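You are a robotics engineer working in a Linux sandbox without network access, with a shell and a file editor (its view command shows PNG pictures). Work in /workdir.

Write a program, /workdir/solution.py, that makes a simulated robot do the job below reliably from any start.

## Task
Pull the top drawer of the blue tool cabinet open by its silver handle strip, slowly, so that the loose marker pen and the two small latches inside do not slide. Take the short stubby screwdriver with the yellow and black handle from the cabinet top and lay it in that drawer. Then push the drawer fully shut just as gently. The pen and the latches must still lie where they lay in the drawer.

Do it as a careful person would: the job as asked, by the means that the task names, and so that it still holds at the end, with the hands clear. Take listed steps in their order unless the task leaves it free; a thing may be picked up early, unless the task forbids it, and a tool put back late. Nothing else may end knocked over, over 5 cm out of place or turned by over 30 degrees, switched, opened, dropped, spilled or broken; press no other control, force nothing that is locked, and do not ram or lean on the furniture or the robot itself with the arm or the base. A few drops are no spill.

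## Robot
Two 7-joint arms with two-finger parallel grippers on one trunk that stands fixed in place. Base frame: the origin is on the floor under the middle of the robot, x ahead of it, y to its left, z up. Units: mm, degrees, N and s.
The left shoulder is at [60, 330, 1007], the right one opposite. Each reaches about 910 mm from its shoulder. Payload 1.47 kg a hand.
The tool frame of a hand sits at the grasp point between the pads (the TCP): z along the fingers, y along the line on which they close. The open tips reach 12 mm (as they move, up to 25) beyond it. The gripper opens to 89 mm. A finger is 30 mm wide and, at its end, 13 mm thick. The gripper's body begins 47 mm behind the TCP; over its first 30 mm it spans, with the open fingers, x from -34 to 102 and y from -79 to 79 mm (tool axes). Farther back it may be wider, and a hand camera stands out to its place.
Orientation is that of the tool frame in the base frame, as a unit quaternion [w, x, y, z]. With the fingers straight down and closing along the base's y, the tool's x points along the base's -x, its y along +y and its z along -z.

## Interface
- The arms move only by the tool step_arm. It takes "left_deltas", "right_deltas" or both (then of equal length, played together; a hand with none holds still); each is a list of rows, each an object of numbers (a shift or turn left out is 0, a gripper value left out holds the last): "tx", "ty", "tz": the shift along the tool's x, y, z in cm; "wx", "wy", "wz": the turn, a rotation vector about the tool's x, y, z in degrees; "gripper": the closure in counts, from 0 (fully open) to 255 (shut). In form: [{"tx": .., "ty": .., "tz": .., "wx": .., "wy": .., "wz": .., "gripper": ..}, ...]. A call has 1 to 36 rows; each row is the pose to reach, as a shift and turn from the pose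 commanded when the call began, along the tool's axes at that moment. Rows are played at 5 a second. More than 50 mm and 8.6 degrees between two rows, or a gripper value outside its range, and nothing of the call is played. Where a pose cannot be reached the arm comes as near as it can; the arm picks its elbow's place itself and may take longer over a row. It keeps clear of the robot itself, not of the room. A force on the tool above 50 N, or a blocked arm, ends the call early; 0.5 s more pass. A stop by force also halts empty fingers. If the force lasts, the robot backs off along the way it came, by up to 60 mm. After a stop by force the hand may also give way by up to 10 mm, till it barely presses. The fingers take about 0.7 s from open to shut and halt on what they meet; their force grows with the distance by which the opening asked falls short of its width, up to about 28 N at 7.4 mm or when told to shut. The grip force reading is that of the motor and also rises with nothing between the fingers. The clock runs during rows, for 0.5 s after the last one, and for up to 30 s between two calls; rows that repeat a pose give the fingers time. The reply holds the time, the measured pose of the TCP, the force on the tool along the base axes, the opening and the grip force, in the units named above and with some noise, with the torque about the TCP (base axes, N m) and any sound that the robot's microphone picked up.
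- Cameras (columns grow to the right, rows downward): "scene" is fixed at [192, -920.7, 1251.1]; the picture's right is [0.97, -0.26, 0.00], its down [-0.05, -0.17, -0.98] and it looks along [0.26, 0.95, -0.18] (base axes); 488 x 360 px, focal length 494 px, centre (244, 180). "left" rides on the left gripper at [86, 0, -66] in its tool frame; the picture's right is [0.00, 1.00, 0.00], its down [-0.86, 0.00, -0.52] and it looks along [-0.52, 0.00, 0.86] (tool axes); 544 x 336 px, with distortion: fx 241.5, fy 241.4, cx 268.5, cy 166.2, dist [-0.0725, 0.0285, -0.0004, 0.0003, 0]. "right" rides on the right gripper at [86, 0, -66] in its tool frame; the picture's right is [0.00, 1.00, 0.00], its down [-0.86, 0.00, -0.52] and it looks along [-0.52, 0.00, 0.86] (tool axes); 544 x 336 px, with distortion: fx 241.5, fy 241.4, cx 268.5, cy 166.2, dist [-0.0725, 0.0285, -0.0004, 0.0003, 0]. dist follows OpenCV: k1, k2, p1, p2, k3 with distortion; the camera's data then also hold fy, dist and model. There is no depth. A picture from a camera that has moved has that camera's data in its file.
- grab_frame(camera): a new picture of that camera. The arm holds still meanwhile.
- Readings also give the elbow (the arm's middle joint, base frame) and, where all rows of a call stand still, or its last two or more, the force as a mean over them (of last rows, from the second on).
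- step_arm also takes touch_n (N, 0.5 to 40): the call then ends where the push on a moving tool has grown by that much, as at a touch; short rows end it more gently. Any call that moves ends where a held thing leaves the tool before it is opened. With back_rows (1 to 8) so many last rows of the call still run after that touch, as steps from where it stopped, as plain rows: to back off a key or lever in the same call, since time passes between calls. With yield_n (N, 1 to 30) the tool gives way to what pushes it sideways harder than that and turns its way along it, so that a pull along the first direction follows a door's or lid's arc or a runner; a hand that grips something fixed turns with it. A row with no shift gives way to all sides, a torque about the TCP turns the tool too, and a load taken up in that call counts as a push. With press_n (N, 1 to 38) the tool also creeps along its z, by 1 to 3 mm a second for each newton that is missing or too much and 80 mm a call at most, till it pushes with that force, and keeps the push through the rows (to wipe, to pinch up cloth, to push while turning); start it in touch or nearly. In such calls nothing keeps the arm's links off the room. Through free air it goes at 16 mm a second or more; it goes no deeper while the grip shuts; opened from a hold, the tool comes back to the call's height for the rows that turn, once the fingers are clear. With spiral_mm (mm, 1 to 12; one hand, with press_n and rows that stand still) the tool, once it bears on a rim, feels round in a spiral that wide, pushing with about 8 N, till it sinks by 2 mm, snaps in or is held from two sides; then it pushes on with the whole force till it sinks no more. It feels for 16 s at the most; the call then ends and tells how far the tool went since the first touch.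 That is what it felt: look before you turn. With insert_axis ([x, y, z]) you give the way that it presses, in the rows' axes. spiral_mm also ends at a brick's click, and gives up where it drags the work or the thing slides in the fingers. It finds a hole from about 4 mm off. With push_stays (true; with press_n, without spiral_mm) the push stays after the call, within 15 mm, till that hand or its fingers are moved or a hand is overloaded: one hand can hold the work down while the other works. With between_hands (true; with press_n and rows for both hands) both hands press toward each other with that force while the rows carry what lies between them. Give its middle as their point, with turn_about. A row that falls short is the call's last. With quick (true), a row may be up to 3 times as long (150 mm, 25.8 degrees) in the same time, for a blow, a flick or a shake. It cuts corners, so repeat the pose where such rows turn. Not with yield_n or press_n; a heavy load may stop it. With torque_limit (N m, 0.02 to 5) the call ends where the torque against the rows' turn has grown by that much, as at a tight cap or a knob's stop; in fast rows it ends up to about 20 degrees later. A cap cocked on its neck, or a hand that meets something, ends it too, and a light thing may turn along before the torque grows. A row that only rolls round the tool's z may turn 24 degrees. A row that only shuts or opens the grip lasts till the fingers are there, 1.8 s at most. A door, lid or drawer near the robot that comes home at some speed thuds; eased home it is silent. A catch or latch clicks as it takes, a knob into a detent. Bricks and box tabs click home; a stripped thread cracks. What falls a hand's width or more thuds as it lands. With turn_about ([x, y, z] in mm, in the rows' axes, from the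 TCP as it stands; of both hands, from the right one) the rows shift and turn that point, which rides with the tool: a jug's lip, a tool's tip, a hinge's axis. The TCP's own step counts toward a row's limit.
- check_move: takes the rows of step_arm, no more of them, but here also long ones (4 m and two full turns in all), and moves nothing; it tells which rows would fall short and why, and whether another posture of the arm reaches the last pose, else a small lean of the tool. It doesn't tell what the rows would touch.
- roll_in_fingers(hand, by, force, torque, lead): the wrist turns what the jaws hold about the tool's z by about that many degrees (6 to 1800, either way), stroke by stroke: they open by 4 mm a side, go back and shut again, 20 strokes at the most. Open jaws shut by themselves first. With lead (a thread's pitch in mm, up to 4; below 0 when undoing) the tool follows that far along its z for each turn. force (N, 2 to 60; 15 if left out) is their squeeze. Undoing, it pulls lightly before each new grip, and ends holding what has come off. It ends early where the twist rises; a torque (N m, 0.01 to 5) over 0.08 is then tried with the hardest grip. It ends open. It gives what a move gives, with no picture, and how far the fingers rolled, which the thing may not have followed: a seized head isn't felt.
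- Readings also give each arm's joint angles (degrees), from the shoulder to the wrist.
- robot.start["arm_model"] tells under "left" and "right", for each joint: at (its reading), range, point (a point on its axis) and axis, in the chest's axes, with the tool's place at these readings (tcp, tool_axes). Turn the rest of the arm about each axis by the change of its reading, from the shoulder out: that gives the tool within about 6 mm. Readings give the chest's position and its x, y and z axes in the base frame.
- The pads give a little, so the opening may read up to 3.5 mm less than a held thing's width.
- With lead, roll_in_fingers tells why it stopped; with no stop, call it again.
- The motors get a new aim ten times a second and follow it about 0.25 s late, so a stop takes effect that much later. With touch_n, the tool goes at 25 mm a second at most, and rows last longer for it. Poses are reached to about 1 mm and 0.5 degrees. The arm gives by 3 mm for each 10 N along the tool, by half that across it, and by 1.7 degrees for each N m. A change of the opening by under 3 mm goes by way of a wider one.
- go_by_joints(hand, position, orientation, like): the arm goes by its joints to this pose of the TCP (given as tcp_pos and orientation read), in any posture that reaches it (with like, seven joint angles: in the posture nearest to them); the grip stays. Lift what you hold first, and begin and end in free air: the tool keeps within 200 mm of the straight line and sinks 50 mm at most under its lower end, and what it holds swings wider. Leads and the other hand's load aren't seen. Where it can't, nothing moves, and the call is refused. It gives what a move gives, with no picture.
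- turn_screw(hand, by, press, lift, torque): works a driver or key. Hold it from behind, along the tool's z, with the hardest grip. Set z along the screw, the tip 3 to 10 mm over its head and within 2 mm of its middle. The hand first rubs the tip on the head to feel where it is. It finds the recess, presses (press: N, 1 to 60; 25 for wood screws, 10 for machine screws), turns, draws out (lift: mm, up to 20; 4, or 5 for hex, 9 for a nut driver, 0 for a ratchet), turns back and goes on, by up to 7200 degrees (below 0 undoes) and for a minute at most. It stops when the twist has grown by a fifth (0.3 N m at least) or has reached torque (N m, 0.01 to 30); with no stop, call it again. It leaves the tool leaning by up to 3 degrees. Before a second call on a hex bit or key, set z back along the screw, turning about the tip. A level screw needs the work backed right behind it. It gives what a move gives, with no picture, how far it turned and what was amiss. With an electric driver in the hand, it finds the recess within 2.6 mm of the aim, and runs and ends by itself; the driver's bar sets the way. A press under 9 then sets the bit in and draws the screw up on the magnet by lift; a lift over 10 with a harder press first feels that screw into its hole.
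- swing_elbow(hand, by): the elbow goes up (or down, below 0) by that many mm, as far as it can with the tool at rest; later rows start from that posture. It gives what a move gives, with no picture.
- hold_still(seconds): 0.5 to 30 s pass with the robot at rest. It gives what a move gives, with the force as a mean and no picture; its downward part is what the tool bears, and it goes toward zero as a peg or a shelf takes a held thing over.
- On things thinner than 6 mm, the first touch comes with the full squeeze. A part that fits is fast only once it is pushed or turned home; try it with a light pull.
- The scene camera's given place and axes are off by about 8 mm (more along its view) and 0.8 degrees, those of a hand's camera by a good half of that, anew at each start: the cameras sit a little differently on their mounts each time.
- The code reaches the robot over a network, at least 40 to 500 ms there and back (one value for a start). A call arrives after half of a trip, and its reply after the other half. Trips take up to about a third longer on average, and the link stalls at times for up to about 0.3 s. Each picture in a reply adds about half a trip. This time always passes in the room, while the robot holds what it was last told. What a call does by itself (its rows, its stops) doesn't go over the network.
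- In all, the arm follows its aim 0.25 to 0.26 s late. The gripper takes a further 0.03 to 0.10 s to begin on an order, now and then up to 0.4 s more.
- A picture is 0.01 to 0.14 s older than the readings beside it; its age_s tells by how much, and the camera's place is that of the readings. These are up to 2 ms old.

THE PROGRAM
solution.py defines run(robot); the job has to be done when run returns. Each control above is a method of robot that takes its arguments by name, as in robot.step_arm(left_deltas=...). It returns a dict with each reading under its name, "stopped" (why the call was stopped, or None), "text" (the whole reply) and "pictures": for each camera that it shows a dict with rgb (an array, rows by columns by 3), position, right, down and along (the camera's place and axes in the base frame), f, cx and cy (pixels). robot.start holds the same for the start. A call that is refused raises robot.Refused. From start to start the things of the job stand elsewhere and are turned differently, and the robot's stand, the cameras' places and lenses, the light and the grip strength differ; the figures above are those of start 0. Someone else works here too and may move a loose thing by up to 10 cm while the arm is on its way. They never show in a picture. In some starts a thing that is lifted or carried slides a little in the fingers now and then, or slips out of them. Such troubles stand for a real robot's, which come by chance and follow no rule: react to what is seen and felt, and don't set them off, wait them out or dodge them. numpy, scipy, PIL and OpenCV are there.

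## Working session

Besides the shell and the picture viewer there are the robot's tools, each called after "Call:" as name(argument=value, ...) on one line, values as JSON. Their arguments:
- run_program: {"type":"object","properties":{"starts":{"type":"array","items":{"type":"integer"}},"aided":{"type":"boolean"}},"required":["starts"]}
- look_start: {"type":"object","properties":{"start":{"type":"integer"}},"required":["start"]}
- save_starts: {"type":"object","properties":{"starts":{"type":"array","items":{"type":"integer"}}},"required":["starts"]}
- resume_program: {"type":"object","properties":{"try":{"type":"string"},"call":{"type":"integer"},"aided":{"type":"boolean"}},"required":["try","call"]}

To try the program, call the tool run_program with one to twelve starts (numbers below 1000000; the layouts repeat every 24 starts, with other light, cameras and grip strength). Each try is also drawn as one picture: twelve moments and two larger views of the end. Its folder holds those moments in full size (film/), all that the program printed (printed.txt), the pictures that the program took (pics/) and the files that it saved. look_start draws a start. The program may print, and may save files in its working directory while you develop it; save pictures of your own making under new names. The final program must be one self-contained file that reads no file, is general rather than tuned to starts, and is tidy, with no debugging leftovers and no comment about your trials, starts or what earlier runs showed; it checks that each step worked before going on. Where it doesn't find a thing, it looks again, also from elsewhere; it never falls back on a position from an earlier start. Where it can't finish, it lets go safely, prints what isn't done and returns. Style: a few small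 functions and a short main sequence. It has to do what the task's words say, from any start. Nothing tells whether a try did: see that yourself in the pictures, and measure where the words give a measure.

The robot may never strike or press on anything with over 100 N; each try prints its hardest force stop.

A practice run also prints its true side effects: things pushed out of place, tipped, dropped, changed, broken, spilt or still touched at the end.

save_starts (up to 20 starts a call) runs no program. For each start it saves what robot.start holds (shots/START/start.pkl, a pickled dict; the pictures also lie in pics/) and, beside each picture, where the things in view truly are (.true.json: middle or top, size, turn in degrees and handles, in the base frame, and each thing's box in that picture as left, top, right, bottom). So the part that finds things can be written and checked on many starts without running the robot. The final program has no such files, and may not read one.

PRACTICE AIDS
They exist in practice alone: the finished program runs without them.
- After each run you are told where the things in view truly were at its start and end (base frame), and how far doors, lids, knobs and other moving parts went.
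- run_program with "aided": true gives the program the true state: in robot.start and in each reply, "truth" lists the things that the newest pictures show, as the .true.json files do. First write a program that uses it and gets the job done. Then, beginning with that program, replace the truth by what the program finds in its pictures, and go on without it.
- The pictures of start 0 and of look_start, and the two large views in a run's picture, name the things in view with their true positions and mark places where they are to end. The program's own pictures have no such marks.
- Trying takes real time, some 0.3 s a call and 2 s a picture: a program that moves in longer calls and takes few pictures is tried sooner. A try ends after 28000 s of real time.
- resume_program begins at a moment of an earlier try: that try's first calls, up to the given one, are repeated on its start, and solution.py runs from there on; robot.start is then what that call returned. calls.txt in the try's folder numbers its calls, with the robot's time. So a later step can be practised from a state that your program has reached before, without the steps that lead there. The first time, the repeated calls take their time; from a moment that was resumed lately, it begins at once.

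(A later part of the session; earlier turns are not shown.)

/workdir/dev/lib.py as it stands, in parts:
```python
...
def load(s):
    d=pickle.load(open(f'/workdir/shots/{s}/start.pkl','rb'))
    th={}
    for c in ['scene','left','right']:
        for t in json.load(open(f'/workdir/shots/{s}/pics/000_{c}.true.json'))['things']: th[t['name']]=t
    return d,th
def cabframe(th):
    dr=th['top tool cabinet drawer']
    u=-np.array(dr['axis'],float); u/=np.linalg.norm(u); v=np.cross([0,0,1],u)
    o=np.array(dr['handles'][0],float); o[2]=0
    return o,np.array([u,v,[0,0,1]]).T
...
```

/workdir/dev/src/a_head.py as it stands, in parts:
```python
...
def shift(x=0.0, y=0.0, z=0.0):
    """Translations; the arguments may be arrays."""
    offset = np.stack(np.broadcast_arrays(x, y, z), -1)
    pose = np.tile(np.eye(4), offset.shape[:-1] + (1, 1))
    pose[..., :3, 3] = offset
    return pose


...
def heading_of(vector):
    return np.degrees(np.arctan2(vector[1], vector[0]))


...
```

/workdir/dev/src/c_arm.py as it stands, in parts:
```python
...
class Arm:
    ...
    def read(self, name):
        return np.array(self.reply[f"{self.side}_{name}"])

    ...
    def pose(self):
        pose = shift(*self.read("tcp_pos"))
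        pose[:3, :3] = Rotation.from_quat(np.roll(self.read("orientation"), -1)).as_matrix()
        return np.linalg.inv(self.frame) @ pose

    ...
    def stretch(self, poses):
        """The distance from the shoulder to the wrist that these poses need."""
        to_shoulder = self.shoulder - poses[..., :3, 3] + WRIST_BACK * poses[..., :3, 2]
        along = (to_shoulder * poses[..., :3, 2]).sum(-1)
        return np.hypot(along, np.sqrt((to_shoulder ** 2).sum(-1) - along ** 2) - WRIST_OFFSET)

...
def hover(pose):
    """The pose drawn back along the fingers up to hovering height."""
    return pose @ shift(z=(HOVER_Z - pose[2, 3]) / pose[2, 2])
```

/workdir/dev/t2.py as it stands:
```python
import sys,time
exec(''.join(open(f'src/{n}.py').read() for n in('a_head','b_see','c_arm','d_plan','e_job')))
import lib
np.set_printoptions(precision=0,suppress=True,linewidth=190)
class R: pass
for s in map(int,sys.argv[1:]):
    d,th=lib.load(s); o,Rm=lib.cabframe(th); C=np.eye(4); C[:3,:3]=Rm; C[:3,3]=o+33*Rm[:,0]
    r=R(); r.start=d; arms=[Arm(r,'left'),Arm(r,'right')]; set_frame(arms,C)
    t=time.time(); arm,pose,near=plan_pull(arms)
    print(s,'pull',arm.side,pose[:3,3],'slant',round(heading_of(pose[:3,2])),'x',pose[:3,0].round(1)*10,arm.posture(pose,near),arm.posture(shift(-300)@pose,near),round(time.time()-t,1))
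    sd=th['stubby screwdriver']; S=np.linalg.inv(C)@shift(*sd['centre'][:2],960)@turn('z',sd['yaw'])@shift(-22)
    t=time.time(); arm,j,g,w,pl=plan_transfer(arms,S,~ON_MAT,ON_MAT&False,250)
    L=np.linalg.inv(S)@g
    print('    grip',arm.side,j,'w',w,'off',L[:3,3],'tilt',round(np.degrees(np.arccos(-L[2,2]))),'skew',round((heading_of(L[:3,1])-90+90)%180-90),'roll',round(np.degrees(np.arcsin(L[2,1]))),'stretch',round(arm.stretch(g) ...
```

```bash
cd /workdir; cat dev/base.py | head -80; cat dev/e3.py; cat runs/005_start4/printed.txt | tail -60; ls runs/005_start4 runs/005_start4/pics | head -40
```

```text
import numpy as np, cv2, pickle
from scipy.spatial.transform import Rotation as Rot
np.set_printoptions(precision=1,suppress=True,linewidth=170)
UP=np.array([0,0,1.])
class Rig:
    def __init__(s,robot): s.robot=robot; s.now=robot.start
    def pose(s,h):
        w,x,y,z=s.now[h+'_orientation']
        return np.array(s.now[h+'_tcp_pos'],float),Rot.from_quat([x,y,z,w]).as_matrix()
    def rows(s,h,p,R=None,step=45,turn=8,grip=None):
        p0,R0=s.pose(h); R=R0 if R is None else R
        d=R0.T@(np.asarray(p)-p0); w=Rot.from_matrix(R0.T@R).as_rotvec(degrees=True)
        n=int(max(1,np.ceil(np.linalg.norm(d)/step),np.ceil(np.linalg.norm(w)/turn)))
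        out=[]
        for i in range(1,n+1):
            r=dict(zip(('tx','ty','tz','wx','wy','wz'),map(float,np.r_[d/10,w]*i/n)))
            if grip is not None: r['gripper']=grip
            out.append(r)
        return out
    def log(s,h,tag):
        n=s.now
        print(tag,'t',n['time'],h,n[h+'_tcp_pos'],n[h+'_orientation'],'F',n[h+'_ft_force'],'M',n[h+'_moment'],'w',n[h+'_gripper_width'],n[h+'_grip_force'],'q',n[h+'_joint angles'],'stop',n['stopped'])
    def step(s,h,rows,tag='',**k):
        s.now=s.robot.step_arm(**{h+'_deltas':rows},**k); s.log(h,tag); return s.now
    def move(s,h,p,R=None,step=45,turn=8,grip=None,tag='move',**k):
        return s.step(h,s.rows(h,p,R,step,turn,grip),tag,**k)
    def joints(s,h,p,R,like=None):
        x,y,z,w=Rot.from_matrix(R).as_quat()
        k={} if like is None else dict(like=[float(a) for a in like])
        s.now=s.robot.go_by_joints(hand=h,position=[float(a) for a in p],orientation=[float(w),float(x),float(y),float(z)],**k); s.log(h,'joints')
def level_R(yaw,tilt,flip):
    a,t=np.radians([yaw,tilt])
    z=np.array([np.cos(a)*np.cos(t),np.sin(a)*np.cos(t),-np.sin(t)])
    x=np.cross(UP,z); x*=flip/np.linalg.norm(x)
    return np.array([x,np.cross(z,x),z]).T
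def down_R(yaw):
    return Rot.from_euler('z',yaw,degrees=True).as_matrix()@np.diag([-1.,1,-1])
def truth(r,name):
    for t in r['truth']:
        if t['name']==name: return t
def cam_down(yaw):
    return down_R(yaw)@Rot.from_euler('y',31.1,degrees=True).as_matrix()
def now(robot,c='scene'):
    r=robot.grab_frame(camera=c)
    print([(t['name'],t.get('centre',t.get('top')),t.get('now',t.get('yaw'))) for t in r['truth'] if t['name'] in('latch','marker pen','top tool cabinet drawer','stubby screwdriver')])
def run(robot):
    g=Rig(robot)
    g.move('left',[450,150,1200],down_R(0))
    g.step('right',[dict(gripper=100)]*5,'open'); 
    g.step('right',[dict(tz=-1),dict(tz=-2),dict(tz=-3),dict(tz=-3),dict(tz=-3)],'back'); now(robot,'left')
    R=cam_down(180); print(R)
    g.joints('left',[380,0,1130],R,[45,10,0,90,0,60,40]); now(robot,'left')
    g.move('left',[570,91,1100],R); now(robot,'left')
    g.move('left',[570,91,1030],R); now(robot,'left')
    g.move('left',[600,91,1060],down_R(121)); now(robot,'left')
    g.move('left',[400,200,1250],down_R(121)); 
    g.joints('left',[400,200,1250],down_R(0),[60,-13,-30,80,-7,111,-151])
    g.step('right',[dict(tz=1),dict(tz=2),dict(tz=3),dict(tz=3),dict(tz=3)],'in')
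    g.step('right',[dict(gripper=a) for a in (150,170,200,255,255,255)],'shut')
    for k in range(3):
        n=30
        g.step('right',[dict(tz=7.4*(0.5-0.5*np.cos(np.pi*i/n))) for i in range(1,n+1)]+[dict(tz=7.4)]*2,'push'); now(robot,'left')
    for k in range(18):
        r=g.step('right',[dict(tz=0.1*a) for a in (0.5,1,1.5,2,2,2,2)],'push'); print('   ',truth(r,'top tool cabinet drawer')['now'],[l for l in r['text'].split('\n') if 'sound' in l or 'hear' in l])
    for k in range(18):
        r=g.step('right',[dict(tz=-0.1*a) for a in (0.5,1,1.5,2,2,2,2)],'pull'); print('   ',truth(r,'top tool cabinet drawer')['now'],[l for l in r['text'].split('\n') if 'sound' in l or 'hear' in l])
    for k in range(3):
        n=30
        r=g.step('right',[dict(tz=-7.4*(0.5-0.5*np.cos(np.pi*i/n)),tx=0.15*(0.5-0.5*np.cos(np.pi*i/n))) for i in range(1,n+1)]+[dict(tz=-7.4,tx=0.15)]*2,'pull yield',yield_n=4); print(r['text'].split('chest axes')[1]); now(robot,'left')
    2.3 []
push t 164.1 right [526.7, 28.9, 915.9] [0.503, -0.498, 0.497, -0.502] F [3.5, -0.1, 3.0] M [-0.06, -0.26, -0.05] w 23.7 22.6 q [47.2, 24.7, 9.6, 128.6, -122.8, 78.8, -114.8] stop None
    1.4 []
push t 166.3 right [527.1, 28.9, 915.9] [0.503, -0.498, 0.497, -0.502] F [0.7, -1.3, 4.4] M [-0.36, -0.36, -0.25] w 23.7 21.8 q [47.2, 24.7, 9.6, 128.6, -122.9, 78.7, -114.7] stop None
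    1.0 ['heard: click']
push t 168.4 right [527.9, 29.0, 916.0] [0.503, -0.498, 0.497, -0.502] F [-2.6, -3.0, 5.5] M [-0.07, -0.36, -0.08] w 23.7 22.7 q [47.1, 24.8, 9.5, 128.5, -123.0, 78.6, -114.8] stop None
    0.4 []
push t 170.5 right [528.2, 29.0, 916.0] [0.504, -0.498, 0.497, -0.502] F [-5.3, -3.3, 5.9] M [-0.21, -0.17, -0.1] w 23.7 22.5 q [47.1, 24.8, 9.5, 128.4, -123.0, 78.6, -114.7] stop None
    -0.0 []
push t 172.7 right [528.2, 29.0, 916.0] [0.504, -0.498, 0.497, -0.502] F [-8.5, -3.5, 6.0] M [-0.29, -0.48, -0.12] w 23.7 22.3 q [47.0, 24.8, 9.5, 128.4, -123.1, 78.6, -114.7] stop None
    -0.0 []
push t 174.8 right [528.3, 28.9, 916.0] [0.504, -0.498, 0.497, -0.502] F [-14.0, -6.4, 7.8] M [-0.19, -0.32, -0.12] w 23.7 22.4 q [47.0, 24.8, 9.5, 128.4, -123.1, 78.5, -114.7] stop None
    -0.0 []
push t 176.9 right [528.3, 28.9, 916.0] [0.504, -0.499, 0.496, -0.501] F [-17.1, -8.8, 9.9] M [-0.18, -0.37, -0.07] w 23.7 21.8 q [47.0, 24.8, 9.4, 128.5, -123.3, 78.5, -114.7] stop None
    -0.0 []
pull t 179.1 right [528.3, 29.0, 916.0] [0.504, -0.499, 0.496, -0.501] F [-13.5, -6.4, 7.7] M [-0.14, -0.31, -0.11] w 23.7 22.5 q [47.0, 24.8, 9.4, 128.5, -123.3, 78.5, -114.7] stop None
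    -0.0 []
pull t 181.2 right [528.3, 29.0, 916.0] [0.504, -0.499, 0.496, -0.501] F [-9.1, -5.1, 7.4] M [-0.24, -0.27, 0.1] w 23.7 22.4 q [47.0, 24.7, 9.4, 128.5, -123.3, 78.5, -114.7] stop None
    -0.0 []
pull t 183.4 right [528.4, 29.0, 916.0] [0.504, -0.499, 0.496, -0.501] F [-4.4, -2.7, 5.6] M [-0.28, -0.25, -0.24] w 23.7 22.3 q [47.0, 24.7, 9.4, 128.5, -123.2, 78.5, -114.7] stop None
    -0.0 []
pull t 185.5 right [528.4, 29.0, 916.0] [0.504, -0.499, 0.496, -0.501] F [-2.4, -3.7, 5.2] M [-0.27, -0.21, 0.14] w 23.7 22.6 q [47.1, 24.7, 9.4, 128.5, -123.2, 78.5, -114.7] stop None
    -0.0 []
pull t 187.7 right [528.3, 29.0, 916.0] [0.504, -0.498, 0.497, -0.502] F [2.5, -1.4, 3.9] M [-0.06, -0.36, 0.37] w 23.7 22.3 q [47.1, 24.7, 9.4, 128.5, -123.1, 78.5, -114.7] stop None
    0.0 []
pull t 189.8 right [528.0, 29.1, 916.0] [0.503, -0.498, 0.497, -0.502] F [6.8, 0.5, 2.9] M [-0.33, -0.44, 0.08] w 23.7 22.8 q [47.2, 24.8, 9.5, 128.4, -122.9, 78.7, -114.8] stop None
    0.3 []
pull t 191.9 right [527.5, 29.1, 916.0] [0.503, -0.497, 0.497, -0.503] F [8.7, 1.5, 3.3] M [-0.35, -0.36, 0.07] w 23.7 21.8 q [47.2, 24.7, 9.5, 128.5, -122.8, 78.8, -114.8] stop None
    0.8 []
pull t 194.1 right [526.4, 29.1, 916.1] [0.503, -0.497, 0.497, -0.503] F [12.0, 4.2, 1.3] M [-0.2, -0.27, 0.0] w 23.7 22.2 q [47.3, 24.7, 9.5, 128.6, -122.7, 78.9, -114.8] stop None
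    1.6 []
pull t 196.2 right [525.9, 29.0, 916.1] [0.503, -0.497, 0.497, -0.503] F [13.5, 3.8, 1.1] M [-0.38, -0.32, 0.17] w 23.7 22.5 q [47.4, 24.7, 9.6, 128.6, -122.5, 79.0, -114.8] stop None
    2.0 []
pull t 198.3 right [525.1, 29.1, 916.2] [-0.502, 0.497, -0.498, 0.503] F [15.9, 6.7, -0.2] M [-0.22, -0.24, -0.04] w 23.7 22.5 q [47.4, 24.6, 9.6, 128.8, -122.4, 79.0, -114.8] stop None
    2.6 []
pull t 200.5 right [521.8, 28.9, 916.2] [-0.502, 0.497, -0.498, 0.503] F [14.9, 5.6, -0.2] M [-0.36, -0.29, -0.26] w 23.7 22.0 q [47.7, 24.4, 9.8, 129.1, -122.1, 79.3, -114.7] stop None
    6.0 []
pull t 202.6 right [518.9, 28.8, 916.0] [-0.503, 0.496, -0.497, 0.503] F [11.1, 2.7, 1.7] M [-0.47, -0.19, 0.05] w 23.7 22.4 q [47.9, 24.3, 10.0, 129.4, -121.7, 79.7, -114.7] stop None
    8.7 []
pull t 204.8 right [516.5, 28.9, 916.0] [-0.502, 0.497, -0.498, 0.503] F [10.9, 4.1, 0.2] M [-0.32, -0.4, 0.0] w 23.7 22.0 q [48.0, 24.1, 10.1, 129.7, -121.5, 79.8, -114.7] stop None
    11.0 []
pull t 206.9 right [513.9, 28.9, 915.9] [-0.502, 0.497, -0.498, 0.503] F [9.1, 3.5, 0.5] M [-0.18, -0.31, -0.35] w 23.7 22.0 q [48.2, 23.9, 10.3, 130.0, -121.3, 80.0, -114.6] stop None
    13.7 []
pull t 209.0 right [511.1, 28.7, 915.9] [-0.502, 0.497, -0.498, 0.503] F [6.5, 2.4, 2.1] M [-0.32, -0.47, -0.15] w 23.7 22.4 q [48.3, 23.7, 10.4, 130.3, -121.0, 80.2, -114.6] stop None
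    16.3 []
pull t 211.2 right [507.1, 28.7, 915.8] [-0.502, 0.497, -0.498, 0.503] F [5.1, 1.0, 4.0] M [-0.28, -0.48, -0.24] w 23.7 22.0 q [48.6, 23.5, 10.7, 130.8, -120.6, 80.5, -114.5] stop None
    20.2 []
pull t 213.3 right [505.8, 28.9, 915.9] [-0.503, 0.497, -0.497, 0.503] F [5.4, 0.5, 2.6] M [-0.27, -0.2, -0.05] w 23.7 21.9 q [48.7, 23.4, 10.7, 131.0, -120.5, 80.6, -114.5] stop None
    21.7 []
pull t 215.5 right [503.7, 28.9, 915.9] [-0.503, 0.497, -0.497, 0.503] F [5.9, -0.2, 3.2] M [-0.32, -0.23, -0.07] w 23.7 22.9 q [48.8, 23.2, 10.8, 131.2, -120.3, 80.8, -114.5] stop None
    23.7 []
pull yield t 222.6 right [430.1, 28.9, 915.8] [-0.504, 0.496, -0.496, 0.504] F [1.8, 0.3, 3.1] M [-0.09, -0.27, -0.24] w 23.7 22.5 q [54.3, 19.8, 15.8, 137.9, -111.4, 87.4, -113.4] stop None
: [[1.0, 0.0, 0.0], [0.0, 1.0, 0.0], [0.0, 0.0, 1.0]]
[('top tool cabinet drawer', [599.0, 0.0, 872.0], 97.3), ('stubby screwdriver', [631.0, 5.0, 976.0], 17.0), ('latch', [601.0, -130.0, 859.0], -7.0), ('marker pen', [545.0, 43.0, 861.0], -60.0)]
pull yield t 230.1 right [358.1, 29.1, 916.0] [-0.504, 0.496, -0.496, 0.504] F [3.6, -0.2, 1.9] M [-0.03, 0.05, 0.25] w 23.7 22.6 q [60.2, 18.1, 21.6, 141.5, -101.2, 93.5, -112.4] stop None
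: [[1.0, 0.0, -0.0001], [0.0, 1.0, 0.0], [0.0001, 0.0, 1.0]]
[('top tool cabinet drawer', [527.0, 0.0, 872.0], 169.3), ('stubby screwdriver', [631.0, 5.0, 976.0], 17.0), ('latch', [529.0, -130.0, 859.0], -7.0), ('marker pen', [473.0, 43.0, 861.0], -60.0)]
pull yield t 237.6 right [285.9, 28.8, 916.1] [-0.503, 0.494, -0.497, 0.506] F [0.7, -0.9, 1.0] M [-0.03, -0.15, -0.12] w 23.7 22.5 q [66.8, 18.9, 27.7, 141.5, -90.2, 100.3, -111.4] stop None
: [[1.0, 0.0, 0.0], [0.0, 1.0, 0.0], [0.0, 0.0, 1.0]]
[('top tool cabinet drawer', [455.0, 0.0, 872.0], 241.4), ('stubby screwdriver', [631.0, 5.0, 976.0], 17.0), ('latch', [457.0, -130.0, 859.0], -7.0), ('latch', [606.0, -232.0, 859.0], 148.0), ('marker pen', [401.0, 43.0, 861.0], -60.0)]
runs/005_start4:
calls.txt
film
film.png
pics
printed.txt
solution.py

runs/005_start4/pics:
060_left.json
060_left.png
065_left.json
065_left.png
068_left.json
068_left.png
070_left.json
070_left.png
072_left.json
072_left.png
075_left.json
075_left.png
083_left.json
083_left.png
086_left.json
086_left.png
089_left.json
089_left.png
135_left.json
135_left.png
137_left.json
137_left.png
140_left.json
140_left.png
```

View /workdir/runs/005_start4/film.png

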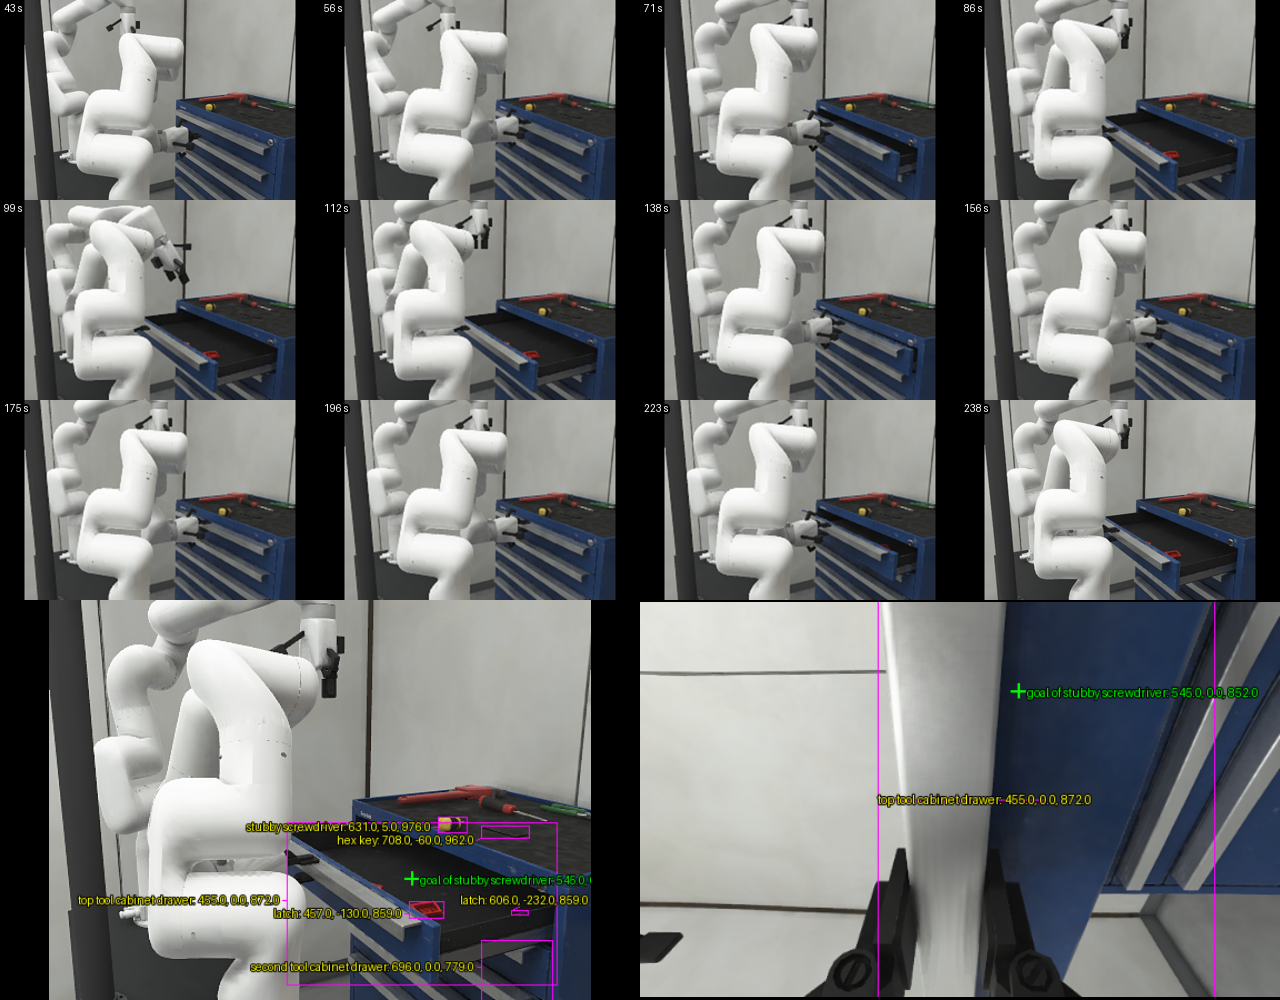

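```bash
cd /workdir/dev; python3 -c "
import lib,numpy as np
np.set_printoptions(precision=1,suppress=True,linewidth=170)
d,th=lib.load(0)
for s in('left','right'):
    m=d['arm_model'][s]
    for k,v in m.items(): print(s,k,np.array(v).tolist())
print(d.keys())
print(d['text'])
for s in range(24):
    d,th=lib.load(s); o,R=lib.cabframe(th); sd=th['stubby screwdriver']
    print(s,o[:2],round(np.degrees(np.arctan2(R[1,0],R[0,0]))),sd['centre'],sd['yaw'],d['chest position'])
"; python3 t2.py 0 1 2 3 4 5
```

```text
left at [77.8, -37.92, -30.36, 108.2, -18.76, 104.91, -131.99]
left range [[-175.0, 175.0], [-116.0, 118.0], [-175.0, 175.0], [-3.0, 181.0], [-175.0, 175.0], [-95.0, 178.0], [-175.0, 175.0]]
left point [[60.0, 330.0, 0.0], [60.0, 330.0, 0.0], [21.9, 506.0, 231.1], [55.4, 476.7, 259.0], [282.7, 261.4, 418.1], [282.7, 261.4, 418.1], [333.6, 205.0, 321.1]]
left axis [[0.0, 0.0, -1.0], [0.9774, 0.2114, 0.0], [0.1299, -0.6007, -0.7888], [0.7591, 0.5721, -0.3106], [-0.6465, 0.7181, -0.2574], [0.7432, 0.6691, 0.0002], [-0.0002, -0.0001, 1.0]]
left slides [False, False, False, False, False, False, False]
left tcp [333.6, 205.0, 171.3]
left tool_axes [[-1.0, -0.0002, -0.0002], [-0.0002, 1.0, 0.0001], [0.0002, 0.0001, -1.0]]
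right at [52.9, -12.79, -15.71, 84.44, -3.64, 107.84, -143.58]
right range [[-175.0, 175.0], [-116.0, 118.0], [-175.0, 175.0], [-3.0, 181.0], [-175.0, 175.0], [-95.0, 178.0], [-175.0, 175.0]]
right point [[60.0, -330.0, 0.0], [60.0, -330.0, 0.0], [20.9, -381.7, 285.7], [62.0, -351.0, 296.9], [308.0, -175.3, 475.5], [308.0, -175.3, 475.5], [369.2, -130.2, 378.5]]
right axis [[0.0, 0.0, 1.0], [-0.7975, 0.6033, 0.0], [-0.1335, -0.1765, 0.9752], [-0.6084, 0.7913, 0.0599], [0.7657, 0.5655, 0.3065], [-0.594, 0.8045, -0.0004], [0.0004, -0.0002, -1.0]]
right slides [False, False, False, False, False, False, False]
right tcp [369.3, -130.2, 228.7]
right tool_axes [[-1.0, -0.0003, -0.0004], [-0.0003, 1.0, -0.0002], [0.0004, -0.0002, -1.0]]
dict_keys(['stopped', 'text', 'time', 'left_tcp_pos', 'left_orientation', 'left_ft_force', 'left_moment', 'left_gripper_width', 'left_grip_force', 'left_joint angles', 'left_elbow', 'right_tcp_pos', 'right_orientation', 'right_ft_force', 'right_moment', 'right_gripper_width', 'right_grip_force', 'right_joint angles', 'right_elbow', 'chest position', 'chest axes', 'pictures', 'arm_model'])
time: 0.0
left_tcp_pos: [333.5, 205.0, 1178.4]
left_orientation: [0.0, 0.0, 1.0, 0.0]
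left_ft_force: [0.9, -0.1, 0.4]
left_moment: [0.01, 0.03, 0.03]
left_gripper_width: 88.9
left_grip_force: 0.1
left_joint angles: [77.8, -37.9, -30.4, 108.2, -18.8, 104.9, -132.0]
left_elbow: [54.9, 475.6, 1266.4]
right_tcp_pos: [369.3, -130.0, 1235.6]
right_orientation: [0.0, 0.0, 1.0, 0.0]
right_ft_force: [-0.6, 0.1, -1.2]
right_moment: [-0.05, 0.03, -0.02]
right_gripper_width: 88.8
right_grip_force: 0.0
right_joint angles: [52.9, -12.8, -15.7, 84.4, -3.6, 107.8, -143.6]
right_elbow: [61.4, -348.1, 1302.5]
chest position: [0.0, -0.0, 1007.1]
chest axes: [[1.0, 0.0002, 0.0], [-0.0002, 1.0, 0.0], [0.0, 0.0, 1.0]]
0 [589.  94.] 45 [681.0, 159.0, 976.0] -58.0 [0.0, -0.0, 1007.1]
1 [ 483. -100.] 0 [617.0, -349.0, 976.0] 50.0 [0.1, -0.0, 1007.0]
2 [533. -50.] 0 [693.0, -300.0, 976.0] 79.0 [0.1, 0.1, 1006.9]
3 [533. -50.] 0 [688.0, -37.0, 976.0] 142.0 [0.0, -0.1, 1007.0]
4 [533.   0.] 0 [626.0, 105.0, 976.0] 31.0 [-0.1, 0.1, 1007.0]
5 [583.  50.] 0 [845.0, -39.0, 976.0] -74.0 [0.1, -0.0, 1006.9]
6 [483. -50.] 0 [695.0, -5.0, 976.0] 109.0 [0.1, -0.1, 1007.0]
7 [483. -50.] 0 [583.0, 82.0, 976.0] -151.0 [-0.1, 0.0, 1007.1]
8 [483. -50.] 0 [764.0, 2.0, 976.0] -73.0 [0.0, 0.1, 1007.1]
9 [483.   0.] 0 [640.0, 73.0, 976.0] 11.0 [0.2, -0.1, 1007.0]
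10 [483. -50.] 0 [625.0, -56.0, 976.0] 176.0 [-0.0, 0.0, 1006.9]
11 [483. -50.] 0 [577.0, -152.0, 976.0] -94.0 [-0.0, 0.1, 1007.0]
12 [483.  50.] 0 [831.0, -16.0, 976.0] -122.0 [-0.0, 0.2, 1007.1]
13 [533.   0.] 0 [643.0, 86.0, 976.0] -168.0 [0.1, 0.1, 1007.1]
14 [ 483. -100.] 0 [636.0, -94.0, 976.0] -102.0 [-0.1, -0.1, 1007.0]
15 [533.   0.] 0 [679.0, 94.0, 976.0] -17.0 [-0.1, 0.1, 1007.0]
16 [483. -50.] 0 [597.0, -93.0, 976.0] 27.0 [-0.0, 0.0, 1007.0]
17 [483. -50.] 0 [653.0, -187.0, 976.0] 77.0 [-0.1, -0.0, 1006.9]
18 [533.   0.] 0 [829.0, -144.0, 976.0] -39.0 [-0.0, -0.0, 1007.0]
19 [483. -50.] 0 [647.0, -87.0, 976.0] -42.0 [-0.0, 0.1, 1007.1]
20 [483.   0.] 0 [642.0, 46.0, 976.0] -102.0 [-0.0, 0.1, 1006.9]
21 [483. -50.] 0 [600.0, -2.0, 976.0] -154.0 [-0.1, 0.1, 1007.0]
22 [483.   0.] 0 [651.0, -19.0, 976.0] -91.0 [0.2, 0.0, 1006.9]
23 [483. -50.] 0 [738.0, 44.0, 976.0] 83.0 [-0.0, 0.0, 1007.1]
0 pull left [-34.  75. 916.] slant -45 x [-7. -7.  0.] [  41.    9.   -4.  152. -142.   74.   79.] [ 77.  21.  11. 135. -94.  92.  65.] 0.7
    grip left [  6.  13.  -1.  80.  17.  75. -56.] w 58 off [-4.  0. 30.] tilt 20 skew 0 roll 0 stretch 532 place [-115.    4.  882.] -103 2.6
1 pull right [-34. -25. 916.] slant -45 x [-7. -7.  0.] [  56.   27.    2.  123.  -79.   97. -119.] [  85.   21.   15.  133.  -39.  114. -102.] 0.2
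    grip right [ -4.  16.   0.  72.   0.  92. -54.] w 58 off [ 0.  0. 26.] tilt 0 skew 0 roll 0 stretch 520 place [-128. -208.  878.] 50 1.7
2 pull right [ -34. -100.  916.] slant -45 x [-7. -7.  0.] [  50.   29.    0.  121.  -85.   93. -120.] [  80.   17.   13.  140.  -46.  110. -104.] 0.2
    grip right [-12.  37.   0.  42.  20. 101. -87.] w 58 off [-4.  0. 30.] tilt 20 skew 0 roll 0 stretch 581 place [-117. -180.  882.] 79 2.1
3 pull right [ -34. -100.  916.] slant -45 x [-7. -7.  0.] [  50.   29.    0.  121.  -85.   93. -120.] [  80.   17.   13.  140.  -46.  110. -104.] 0.4
    grip left [29. 34.  0. 51.  3. 75. -9.] w 58 off [ 4.  0. 30.] tilt 20 skew 0 roll 0 stretch 619 place [-120.    3.  882.] -38 1.9
4 pull left [-34. 150. 916.] slant 45 x [-7.  7.  0.] [  50.   29.    0.  121.  -85.   93. -120.] [  80.   17.   13.  140.  -46.  110. -104.] 0.3
    grip left [ 23.  32.  -0.  47.   0. 101.  44.] w 58 off [ 5.  0. 26.] tilt 0 skew -10 roll 0 stretch 570 place [-137.  100.  878.] 36 2.3
5 pull left [-34.   0. 916.] slant 15 x [-3. 10.  0.] [  49.   27.   -0.  124. -113.   77. -117.] [  81.   15.   13.  144.  -73.  100. -109.] 0.3
    grip left [ -2.  22.  -2.  83.  64.  64. -93.] w 68 off [-16.  -6.  27.] tilt 60 skew 10 roll 0 stretch 630 place [-118.  -47.  879.] -94 2.3
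```

```bash
cd /workdir/dev; python3 - <<'E'
import re
p='src/d_plan.py'; s=open(p).read()
s=s.replace("""            room = min(np.min(gaps), WRIST_REACH - 200 - gaps[1].max() - 100, 60)
            options.append((0.5 * abs(slant) + 0.03 * abs(y) - room, arm, pose, roll))
""","""            room = min(np.min(gaps), WRIST_REACH - 50 - arm.stretch(pose), 50)
            options.append((0.5 * abs(slant) + 0.03 * abs(y) - room, arm, pose, roll))
""")
s=s.replace("""            stretch = arm.stretch(shift(z=CARRY_Z - poses[:, 2, 3]) @ poses)
            cost = awkward + 3 * np.maximum(9 - gap, 0) + 0.05 * opening + 0.01 * stretch
""","""            stretch = np.maximum(arm.stretch(shift(z=CARRY_Z - poses[:, 2, 3]) @ poses), arm.stretch(hover(poses)))
            cost = awkward + 3 * np.maximum(9 - gap, 0) + 0.05 * opening + 0.05 * np.maximum(stretch - 580, 0)
""")
open(p,'w').write(s)
p='src/c_arm.py'; s=open(p).read()
s=s.replace("pose @ shift(z=(HOVER_Z - pose[2, 3]) / pose[2, 2])","pose @ shift(z=(HOVER_Z - pose[..., 2, 3]) / pose[..., 2, 2])")
open(p,'w').write(s)
E
cat > spy.py <<'E'


# ======================= development only
import inspect, time as _time, pickle as _pickle
np.set_printoptions(precision=1, suppress=True, linewidth=200)
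_log = open('log.txt', 'w')
def note(*a):
    print(*a, file=_log, flush=True)
class Spy:
    def __init__(s, robot):
        s.robot, s.start, s.Refused, s.n = robot, robot.start, robot.Refused, 0
        s.truth(robot.start)
    def truth(s, r):
        t = [(t['name'][-11:], t.get('centre', t.get('top')), t.get('now', t.get('yaw'))) for t in r.get('truth', [])
             if t['name'] in ('latch', 'marker pen', 'top tool cabinet drawer', 'stubby screwdriver')]
        if t: note('      truth', t)
    def __getattr__(s, name):
        f = getattr(s.robot, name)
        def call(**k):
            who = '/'.join(fr.function for fr in inspect.stack(0)[1:5][::-1] if fr.function not in ('play',))
            try:
                r = f(**k)
            except s.Refused as e:
                note('REFUSED', who, name, e); raise
            s.n += 1
            side = k.get('hand') or k.get('camera') or ('left' if 'left_deltas' in k else 'right')
            if side == 'scene' or name == 'check_move': 
                note(s.n, who, name); return r
            extra = [l for l in r['text'].split('\n') if not l.startswith(('left_', 'right_', 'time', 'chest', 'truth'))]
            note(s.n, f"t{r['time']}", who, side[0], r[side + '_tcp_pos'], 'F', r[side + '_ft_force'], 'w', r[side + '_gripper_width'],
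                 'q', np.round(r[side + '_joint angles']).astype(int).tolist(), 'STOP ' + r['stopped'] if r['stopped'] else '', ' '.join(extra)[:300])
            if name == 'grab_frame': s.truth(r)
            return r
        return call
def _show(v):
    if isinstance(v, np.ndarray) and v.shape == (4, 4): return f'<{v[:3,3]} x{v[:3,0].round(2)*100} z{v[:3,2].round(2)*100}>'
    if isinstance(v, np.ndarray) and v.size > 30: return f'arr{v.shape}'
    if isinstance(v, (tuple, list)): return '(' + ', '.join(map(_show, v)) + ')'
    if isinstance(v, Arm): return v.side
    if isinstance(v, dict): return 'dict'
    return str(v)
_calls = []
def _trace(name, keep=False):
    f = globals()[name]
    def g(*a, **k):
        t = _time.process_time(); r = f(*a, **k)
        note('   >', name, _show(r), f'{_time.process_time()-t:.1f}s')
        if keep:
            _calls.append((name, [x for x in a if not isinstance(x, Arm) and not (isinstance(x, list) and x and isinstance(x[0], Arm))], None if name.startswith('plan') else r))
            import gzip
            with gzip.open(f'call_{len(_calls):02d}_{name}.pkl.gz', 'wb', 1) as fh: _pickle.dump(_calls[-1], fh)
        return r
    globals()[name] = g
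for _n in TRACED: _trace(_n, _n.startswith('see_') and _n != 'see_cabinet')
_set_frame = set_frame
def set_frame(arms, frame):
    note('   > frame', frame[:2, 3], round(heading_of(frame[:3, 0]), 2)); _set_frame(arms, frame)
_run = run
def run(robot):
    _run(Spy(robot))
E
cat > build.py <<'E'
import sys,re
s=''.join(open(f'/workdir/dev/src/{n}.py').read() for n in('a_head','b_see','c_arm','d_plan','e_job'))
if sys.argv[1:]!=['final']:
    names=[n for n in re.findall(r'^def (\w+)',s,re.M) if n.startswith(('see_','plan_pull','plan_transfer','still_','grip_strip','open_drawer','pick','lay','unmoved'))]
    s+=f'\nTRACED={names}\n'+open('/workdir/dev/spy.py').read()
open('/workdir/solution.py','w').write(s)
E
python3 build.py; python3 t2.py $(seq 0 23)
```

```text
0 pull left [-34.  75. 916.] slant -45 x [-7. -7.  0.] [  41.    9.   -4.  152. -142.   74.   79.] [ 77.  21.  11. 135. -94.  92.  65.] 0.8
    grip left [  6.  13.  -1.  80.  17.  75. -56.] w 58 off [-4.  0. 30.] tilt 20 skew 0 roll 0 stretch 532 place [-115.    4.  882.] -103 2.2
1 pull right [-34. -25. 916.] slant -45 x [-7. -7.  0.] [  56.   27.    2.  123.  -79.   97. -119.] [  85.   21.   15.  133.  -39.  114. -102.] 0.2
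    grip right [ -4.  16.   0.  72.   0.  92. -54.] w 58 off [ 0.  0. 26.] tilt 0 skew 0 roll 0 stretch 520 place [-128. -208.  878.] 50 1.6
2 pull right [-34. -25. 916.] slant -30 x [-5. -9.  0.] [  54.   28.    2.  122.  -95.   88. -120.] [  84.   20.   15.  135.  -56.  109. -108.] 0.2
    grip right [-12.  37.   0.  42.  20. 101. -87.] w 58 off [-4.  0. 30.] tilt 20 skew 0 roll 0 stretch 581 place [-117. -180.  882.] 79 1.6
3 pull right [-34. -25. 916.] slant -30 x [-5. -9.  0.] [  54.   28.    2.  122.  -95.   88. -120.] [  84.   20.   15.  135.  -56.  109. -107.] 0.2
    grip left [ 28.  16.  -0.  83.   6.  51. -12.] w 58 off [ 6.  0. 30.] tilt 30 skew 0 roll 0 stretch 577 place [-97.   4. 882.] -38 1.4
4 pull right [-34. -75. 916.] slant -30 x [-5. -9.  0.] [  54.   28.    2.  122.  -95.   88. -120.] [  84.   20.   15.  135.  -56.  109. -107.] 0.2
    grip left [ 23.  32.  -0.  47.   0. 101.  44.] w 58 off [ 5.  0. 26.] tilt 0 skew -10 roll 0 stretch 570 place [-137.  100.  878.] 36 1.4
5 pull right [-34. -25. 916.] slant 0 x [ 0. 10.  0.] [  50.   28.   -0.  121. -126.   71.   66.] [ 81.  16.  13. 143. -88.  95.  68.] 0.2
    grip left [ -2.  22.  -2.  83.  64.  64. -93.] w 68 off [-16.  -6.  27.] tilt 60 skew 10 roll 0 stretch 630 place [-118.  -47.  879.] -94 1.6
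6 pull right [-34. -75. 916.] slant -45 x [-7. -7.  0.] [  56.   27.    2.  123.  -79.   97. -119.] [  85.   21.   15.  133.  -39.  114. -102.] 0.2
    grip left [ 17.  27.  -0.  64.  26.  72. -59.] w 58 off [ 7.  0. 30.] tilt 30 skew 0 roll 0 stretch 597 place [-106.   38.  882.] -71 1.4
7 pull right [-34. -75. 916.] slant -45 x [-7. -7.  0.] [  56.   27.    2.  123.  -79.   97. -119.] [  85.   21.   15.  133.  -39.  114. -102.] 0.2
    grip left [29. 17.  1. 72. -9. 86. 59.] w 58 off [ 2.  0. 28.] tilt 10 skew 0 roll 0 stretch 536 place [-130.  143.  880.] 29 1.6
8 pull right [-34. -75. 916.] slant -45 x [-7. -7.  0.] [  56.   27.    2.  123.  -79.   97. -119.] [  85.   21.   15.  133.  -39.  114. -102.] 0.2
    grip left [  5.  32.  -0.  60.  38.  75. -74.] w 58 off [-8.  0. 30.] tilt 40 skew 0 roll 0 stretch 612 place [-106.   88.  882.] -73 1.5
9 pull right [ -34. -125.  916.] slant -45 x [-7. -7.  0.] [  56.   27.    2.  123.  -79.   97. -119.] [  85.   21.   15.  133.  -39.  114. -102.] 0.2
    grip left [29. 19.  0. 69. -7. 84. 40.] w 58 off [-2.  0. 28.] tilt 10 skew 0 roll 0 stretch 548 place [-130.   64.  880.] 11 1.5
10 pull right [-34. -75. 916.] slant -45 x [-7. -7.  0.] [  56.   27.    2.  123.  -79.   97. -119.] [  85.   21.   15.  133.  -39.  114. -102.] 0.2
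    grip right [ 31.  12.   1.  83. -12.  69.  38.] w 58 off [ 4. -0. 30.] tilt 20 skew 0 roll 0 stretch 534 place [-108.    2.  882.] -34 1.7
11 pull right [-34. -75. 916.] slant -45 x [-7. -7.  0.] [  56.   27.    2.  123.  -79.   97. -119.] [  85.   21.   15.  133.  -39.  114. -102.] 0.2
    grip right [ 21.  18.  -0.  68.   0.  94. 115.] w 50 off [ 0.  0. 26.] tilt 0 skew 0 roll 0 stretch 530 place [-116.  -80.  878.] -94 1.6
12 pull left [-34.  75. 916.] slant 45 x [-7.  7.  0.] [  56.   27.    2.  123.  -79.   97. -119.] [  85.   21.   15.  133.  -39.  114. -102.] 0.2
    grip right [ 12.  18.  -0.  88.  45.  40. -63.] w 58 off [10. -2. 29.] tilt 50 skew -10 roll 0 stretch 625 place [-106.  -58.  881.] 78 1.4
13 pull right [-34. -75. 916.] slant -30 x [-5. -9.  0.] [  54.   28.    2.  122.  -95.   88. -120.] [  84.   20.   15.  135.  -56.  109. -107.] 0.2
    grip left [ 28.  14.   1.  80. -14.  71.  44.] w 58 off [ 4.  0. 30.] tilt 20 skew 0 roll 0 stretch 541 place [-119.   93.  882.] 42 1.5
14 pull right [-34. -25. 916.] slant -45 x [-7. -7.  0.] [  56.   27.    2.  123.  -79.   97. -119.] [  85.   21.   15.  133.  -39.  114. -102.] 0.2
    grip right [ 14.  20.  -1.  70.  19.  82. -67.] w 58 off [ 4.  0. 30.] tilt 20 skew 0 roll 0 stretch 551 place [-117.   28.  882.] 78 1.7
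15 pull right [-34. -75. 916.] slant -30 x [-5. -9.  0.] [  54.   28.    2.  122.  -95.   88. -120.] [  84.   20.   15.  135.  -56.  109. -107.] 0.2
    grip left [21. 22.  0. 66. -1. 82.  5.] w 58 off [-2. -0. 28.] tilt 10 skew 0 roll 0 stretch 562 place [-130.   97.  880.] -17 1.8
16 pull right [-34. -75. 916.] slant -45 x [-7. -7.  0.] [  56.   27.    2.  123.  -79.   97. -119.] [  85.   21.   15.  133.  -39.  114. -102.] 0.2
    grip right [24. 21.  0. 64. -0. 95. -3.] w 58 off [ 0.  0. 26.] tilt 0 skew 0 roll 0 stretch 539 place [-140.  -48.  878.] 27 1.5
17 pull right [-34. -75. 916.] slant -45 x [-7. -7.  0.] [  56.   27.    2.  123.  -79.   97. -119.] [  85.   21.   15.  133.  -39.  114. -102.] 0.3
    grip right [ 12.  33.   0.  46.  -0. 101. -65.] w 58 off [ 0.  0. 26.] tilt 0 skew 0 roll 0 stretch 571 place [-116. -160.  878.] 77 1.6
18 pull right [-34. -75. 916.] slant -30 x [-5. -9.  0.] [  54.   28.    2.  122.  -95.   88. -120.] [  84.   20.   15.  135.  -56.  109. -107.] 0.2
    grip right [ 41.  36.  -0.  56. -50.  80.  85.] w 58 off [-10.  -0.  29.] tilt 50 skew 0 roll 0 stretch 620 place [ -96. -119.  881.] -69 1.6
19 pull right [-34. -75. 916.] slant -45 x [-7. -7.  0.] [  56.   27.    2.  123.  -79.   97. -119.] [  85.   21.   15.  133.  -39.  114. -102.] 0.3
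    grip left [34. 19. -0. 74.  3. 67. -9.] w 58 off [-4.  0. 30.] tilt 20 skew 0 roll 0 stretch 571 place [-119.    3.  882.] -42 1.6
20 pull right [ -34. -125.  916.] slant -45 x [-7. -7.  0.] [  56.   27.    2.  123.  -79.   97. -119.] [  85.   21.   15.  133.  -39.  114. -102.] 0.3
    grip right [ 22.  22.  -1.  71.  27.  71. -62.] w 58 off [ 6. -0. 30.] tilt 30 skew 0 roll 0 stretch 576 place [-105.   42.  882.] 78 1.7
21 pull right [-34. -75. 916.] slant -45 x [-7. -7.  0.] [  56.   27.    2.  123.  -79.   97. -119.] [  85.   21.   15.  133.  -39.  114. -102.] 0.2
    grip right [32.  9.  0. 87. -2. 64.  7.] w 58 off [ 4. -0. 30.] tilt 20 skew 0 roll 0 stretch 529 place [-107.   61.  882.] 41 1.7
22 pull right [ -34. -125.  916.] slant -45 x [-7. -7.  0.] [  56.   27.    2.  123.  -79.   97. -119.] [  85.   21.   15.  133.  -39.  114. -102.] 0.2
    grip right [ 18.  38.   0.  42.  19.  93. -68.] w 58 off [ 4.  0. 30.] tilt 20 skew 0 roll 0 stretch 599 place [-116.   -4.  882.] 89 1.6
23 pull right [-34. -75. 916.] slant -45 x [-7. -7.  0.] [  56.   27.    2.  123.  -79.   97. -119.] [  85.   21.   15.  133.  -39.  114. -102.] 0.2
    grip right [  1.  35.  -0.  58.  50.  82. -87.] w 58 off [-10.   0.  29.] tilt 50 skew 0 roll 0 stretch 609 place [-105.   70.  881.] 83 1.6
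```

Call:
run_program(starts=[1], aided=true)

```text
start 1: the program crashed; ended at 84 s after 22 calls; force stops 0; side effects: none; picture: runs/006_start1/film.png
truly, at the start (base frame, mm): top tool cabinet drawer middle [646.0, -100.0, 872.0], slid to 0.0 (shut 0.0, open 375.0); stubby screwdriver middle [617.0, -349.0, 976.0], turned 50.0 degrees; hex key middle [617.0, -233.0, 962.0], turned -84.0 degrees
truly, at the end (base frame, mm): top tool cabinet drawer middle [398.0, -100.0, 872.0], slid to 248.5 (shut 0.0, open 375.0); stubby screwdriver middle [617.0, -349.0, 976.0], turned 50.0 degrees; top tool cabinet drawer inside top [487.0, -100.0, 852.0], turned -90.0 degrees; latch middle [383.0, -298.0, 859.0], turned 84.0 degrees; latch middle [567.0, -320.0, 859.0], turned -66.0 degrees; marker pen middle [393.0, 129.0, 861.0], turned 128.0 degrees; flat screwdriver middle [748.0, -135.0, 975.0], turned -86.0 degrees
truly, parts that move: top tool cabinet drawer slides from 0 (shut) to 375 (open) mm: 0 at the start, 0 to 248.5 on the way, 248.5 at the end; second tool cabinet drawer slides from 0 (shut) to 375 (open) mm: 0 at the start, 0 to 0 on the way, 0 at the end; third tool cabinet drawer slides from 0 (shut) to 375 (open) mm: 0 at the start, 0 to 0 on the way, 0 at the end; fourth tool cabinet drawer slides from 0 (shut) to 375 (open) mm: 0 at the start, 0 to 0 on the way, 0 at the end
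Traceback (most recent call last):
  File "solution.py", line 807, in run
    _run(Spy(robot))
    ~~~~^^^^^^^^^^^^
  File "solution.py", line 740, in run
    stow_screwdriver(arms, puller, opening)
    ~~~~~~~~~~~~~~~~^^^^^^^^^^^^^^^^^^^^^^^
  File "solution.py", line 719, in stow_screwdriver
    stowed, contents = look_in_drawer(arm, opening)
                       ~~~~~~~~~~~~~~^^^^^^^^^^^^^^
  File "solution.py", line 638, in look_in_drawer
    picture = arm.look_at(np.array([-opening / 2 - 10, y, FLOOR_Z]), 380, heading=0)
  File "solution.py", line 385, in look_at
    return self.look()
           ~~~~~~~~~^^
  File "solution.py", line 373, in look
    self.reply = self.robot.grab_frame(camera=self.side)
                 ~~~~~~~~~~~~~~~~~~~~~^^^^^^^^^^^^^^^^^^
  File "solution.py", line 777, in call
    note(s.n, f"t{r['time']}", who, side[0], r[side + '_tcp_pos'], 'F', r[side + '_ft_force'], 'w', r[side + '_gripper_width'],
                  ~^^^^^^^^
KeyError: 'time'
```

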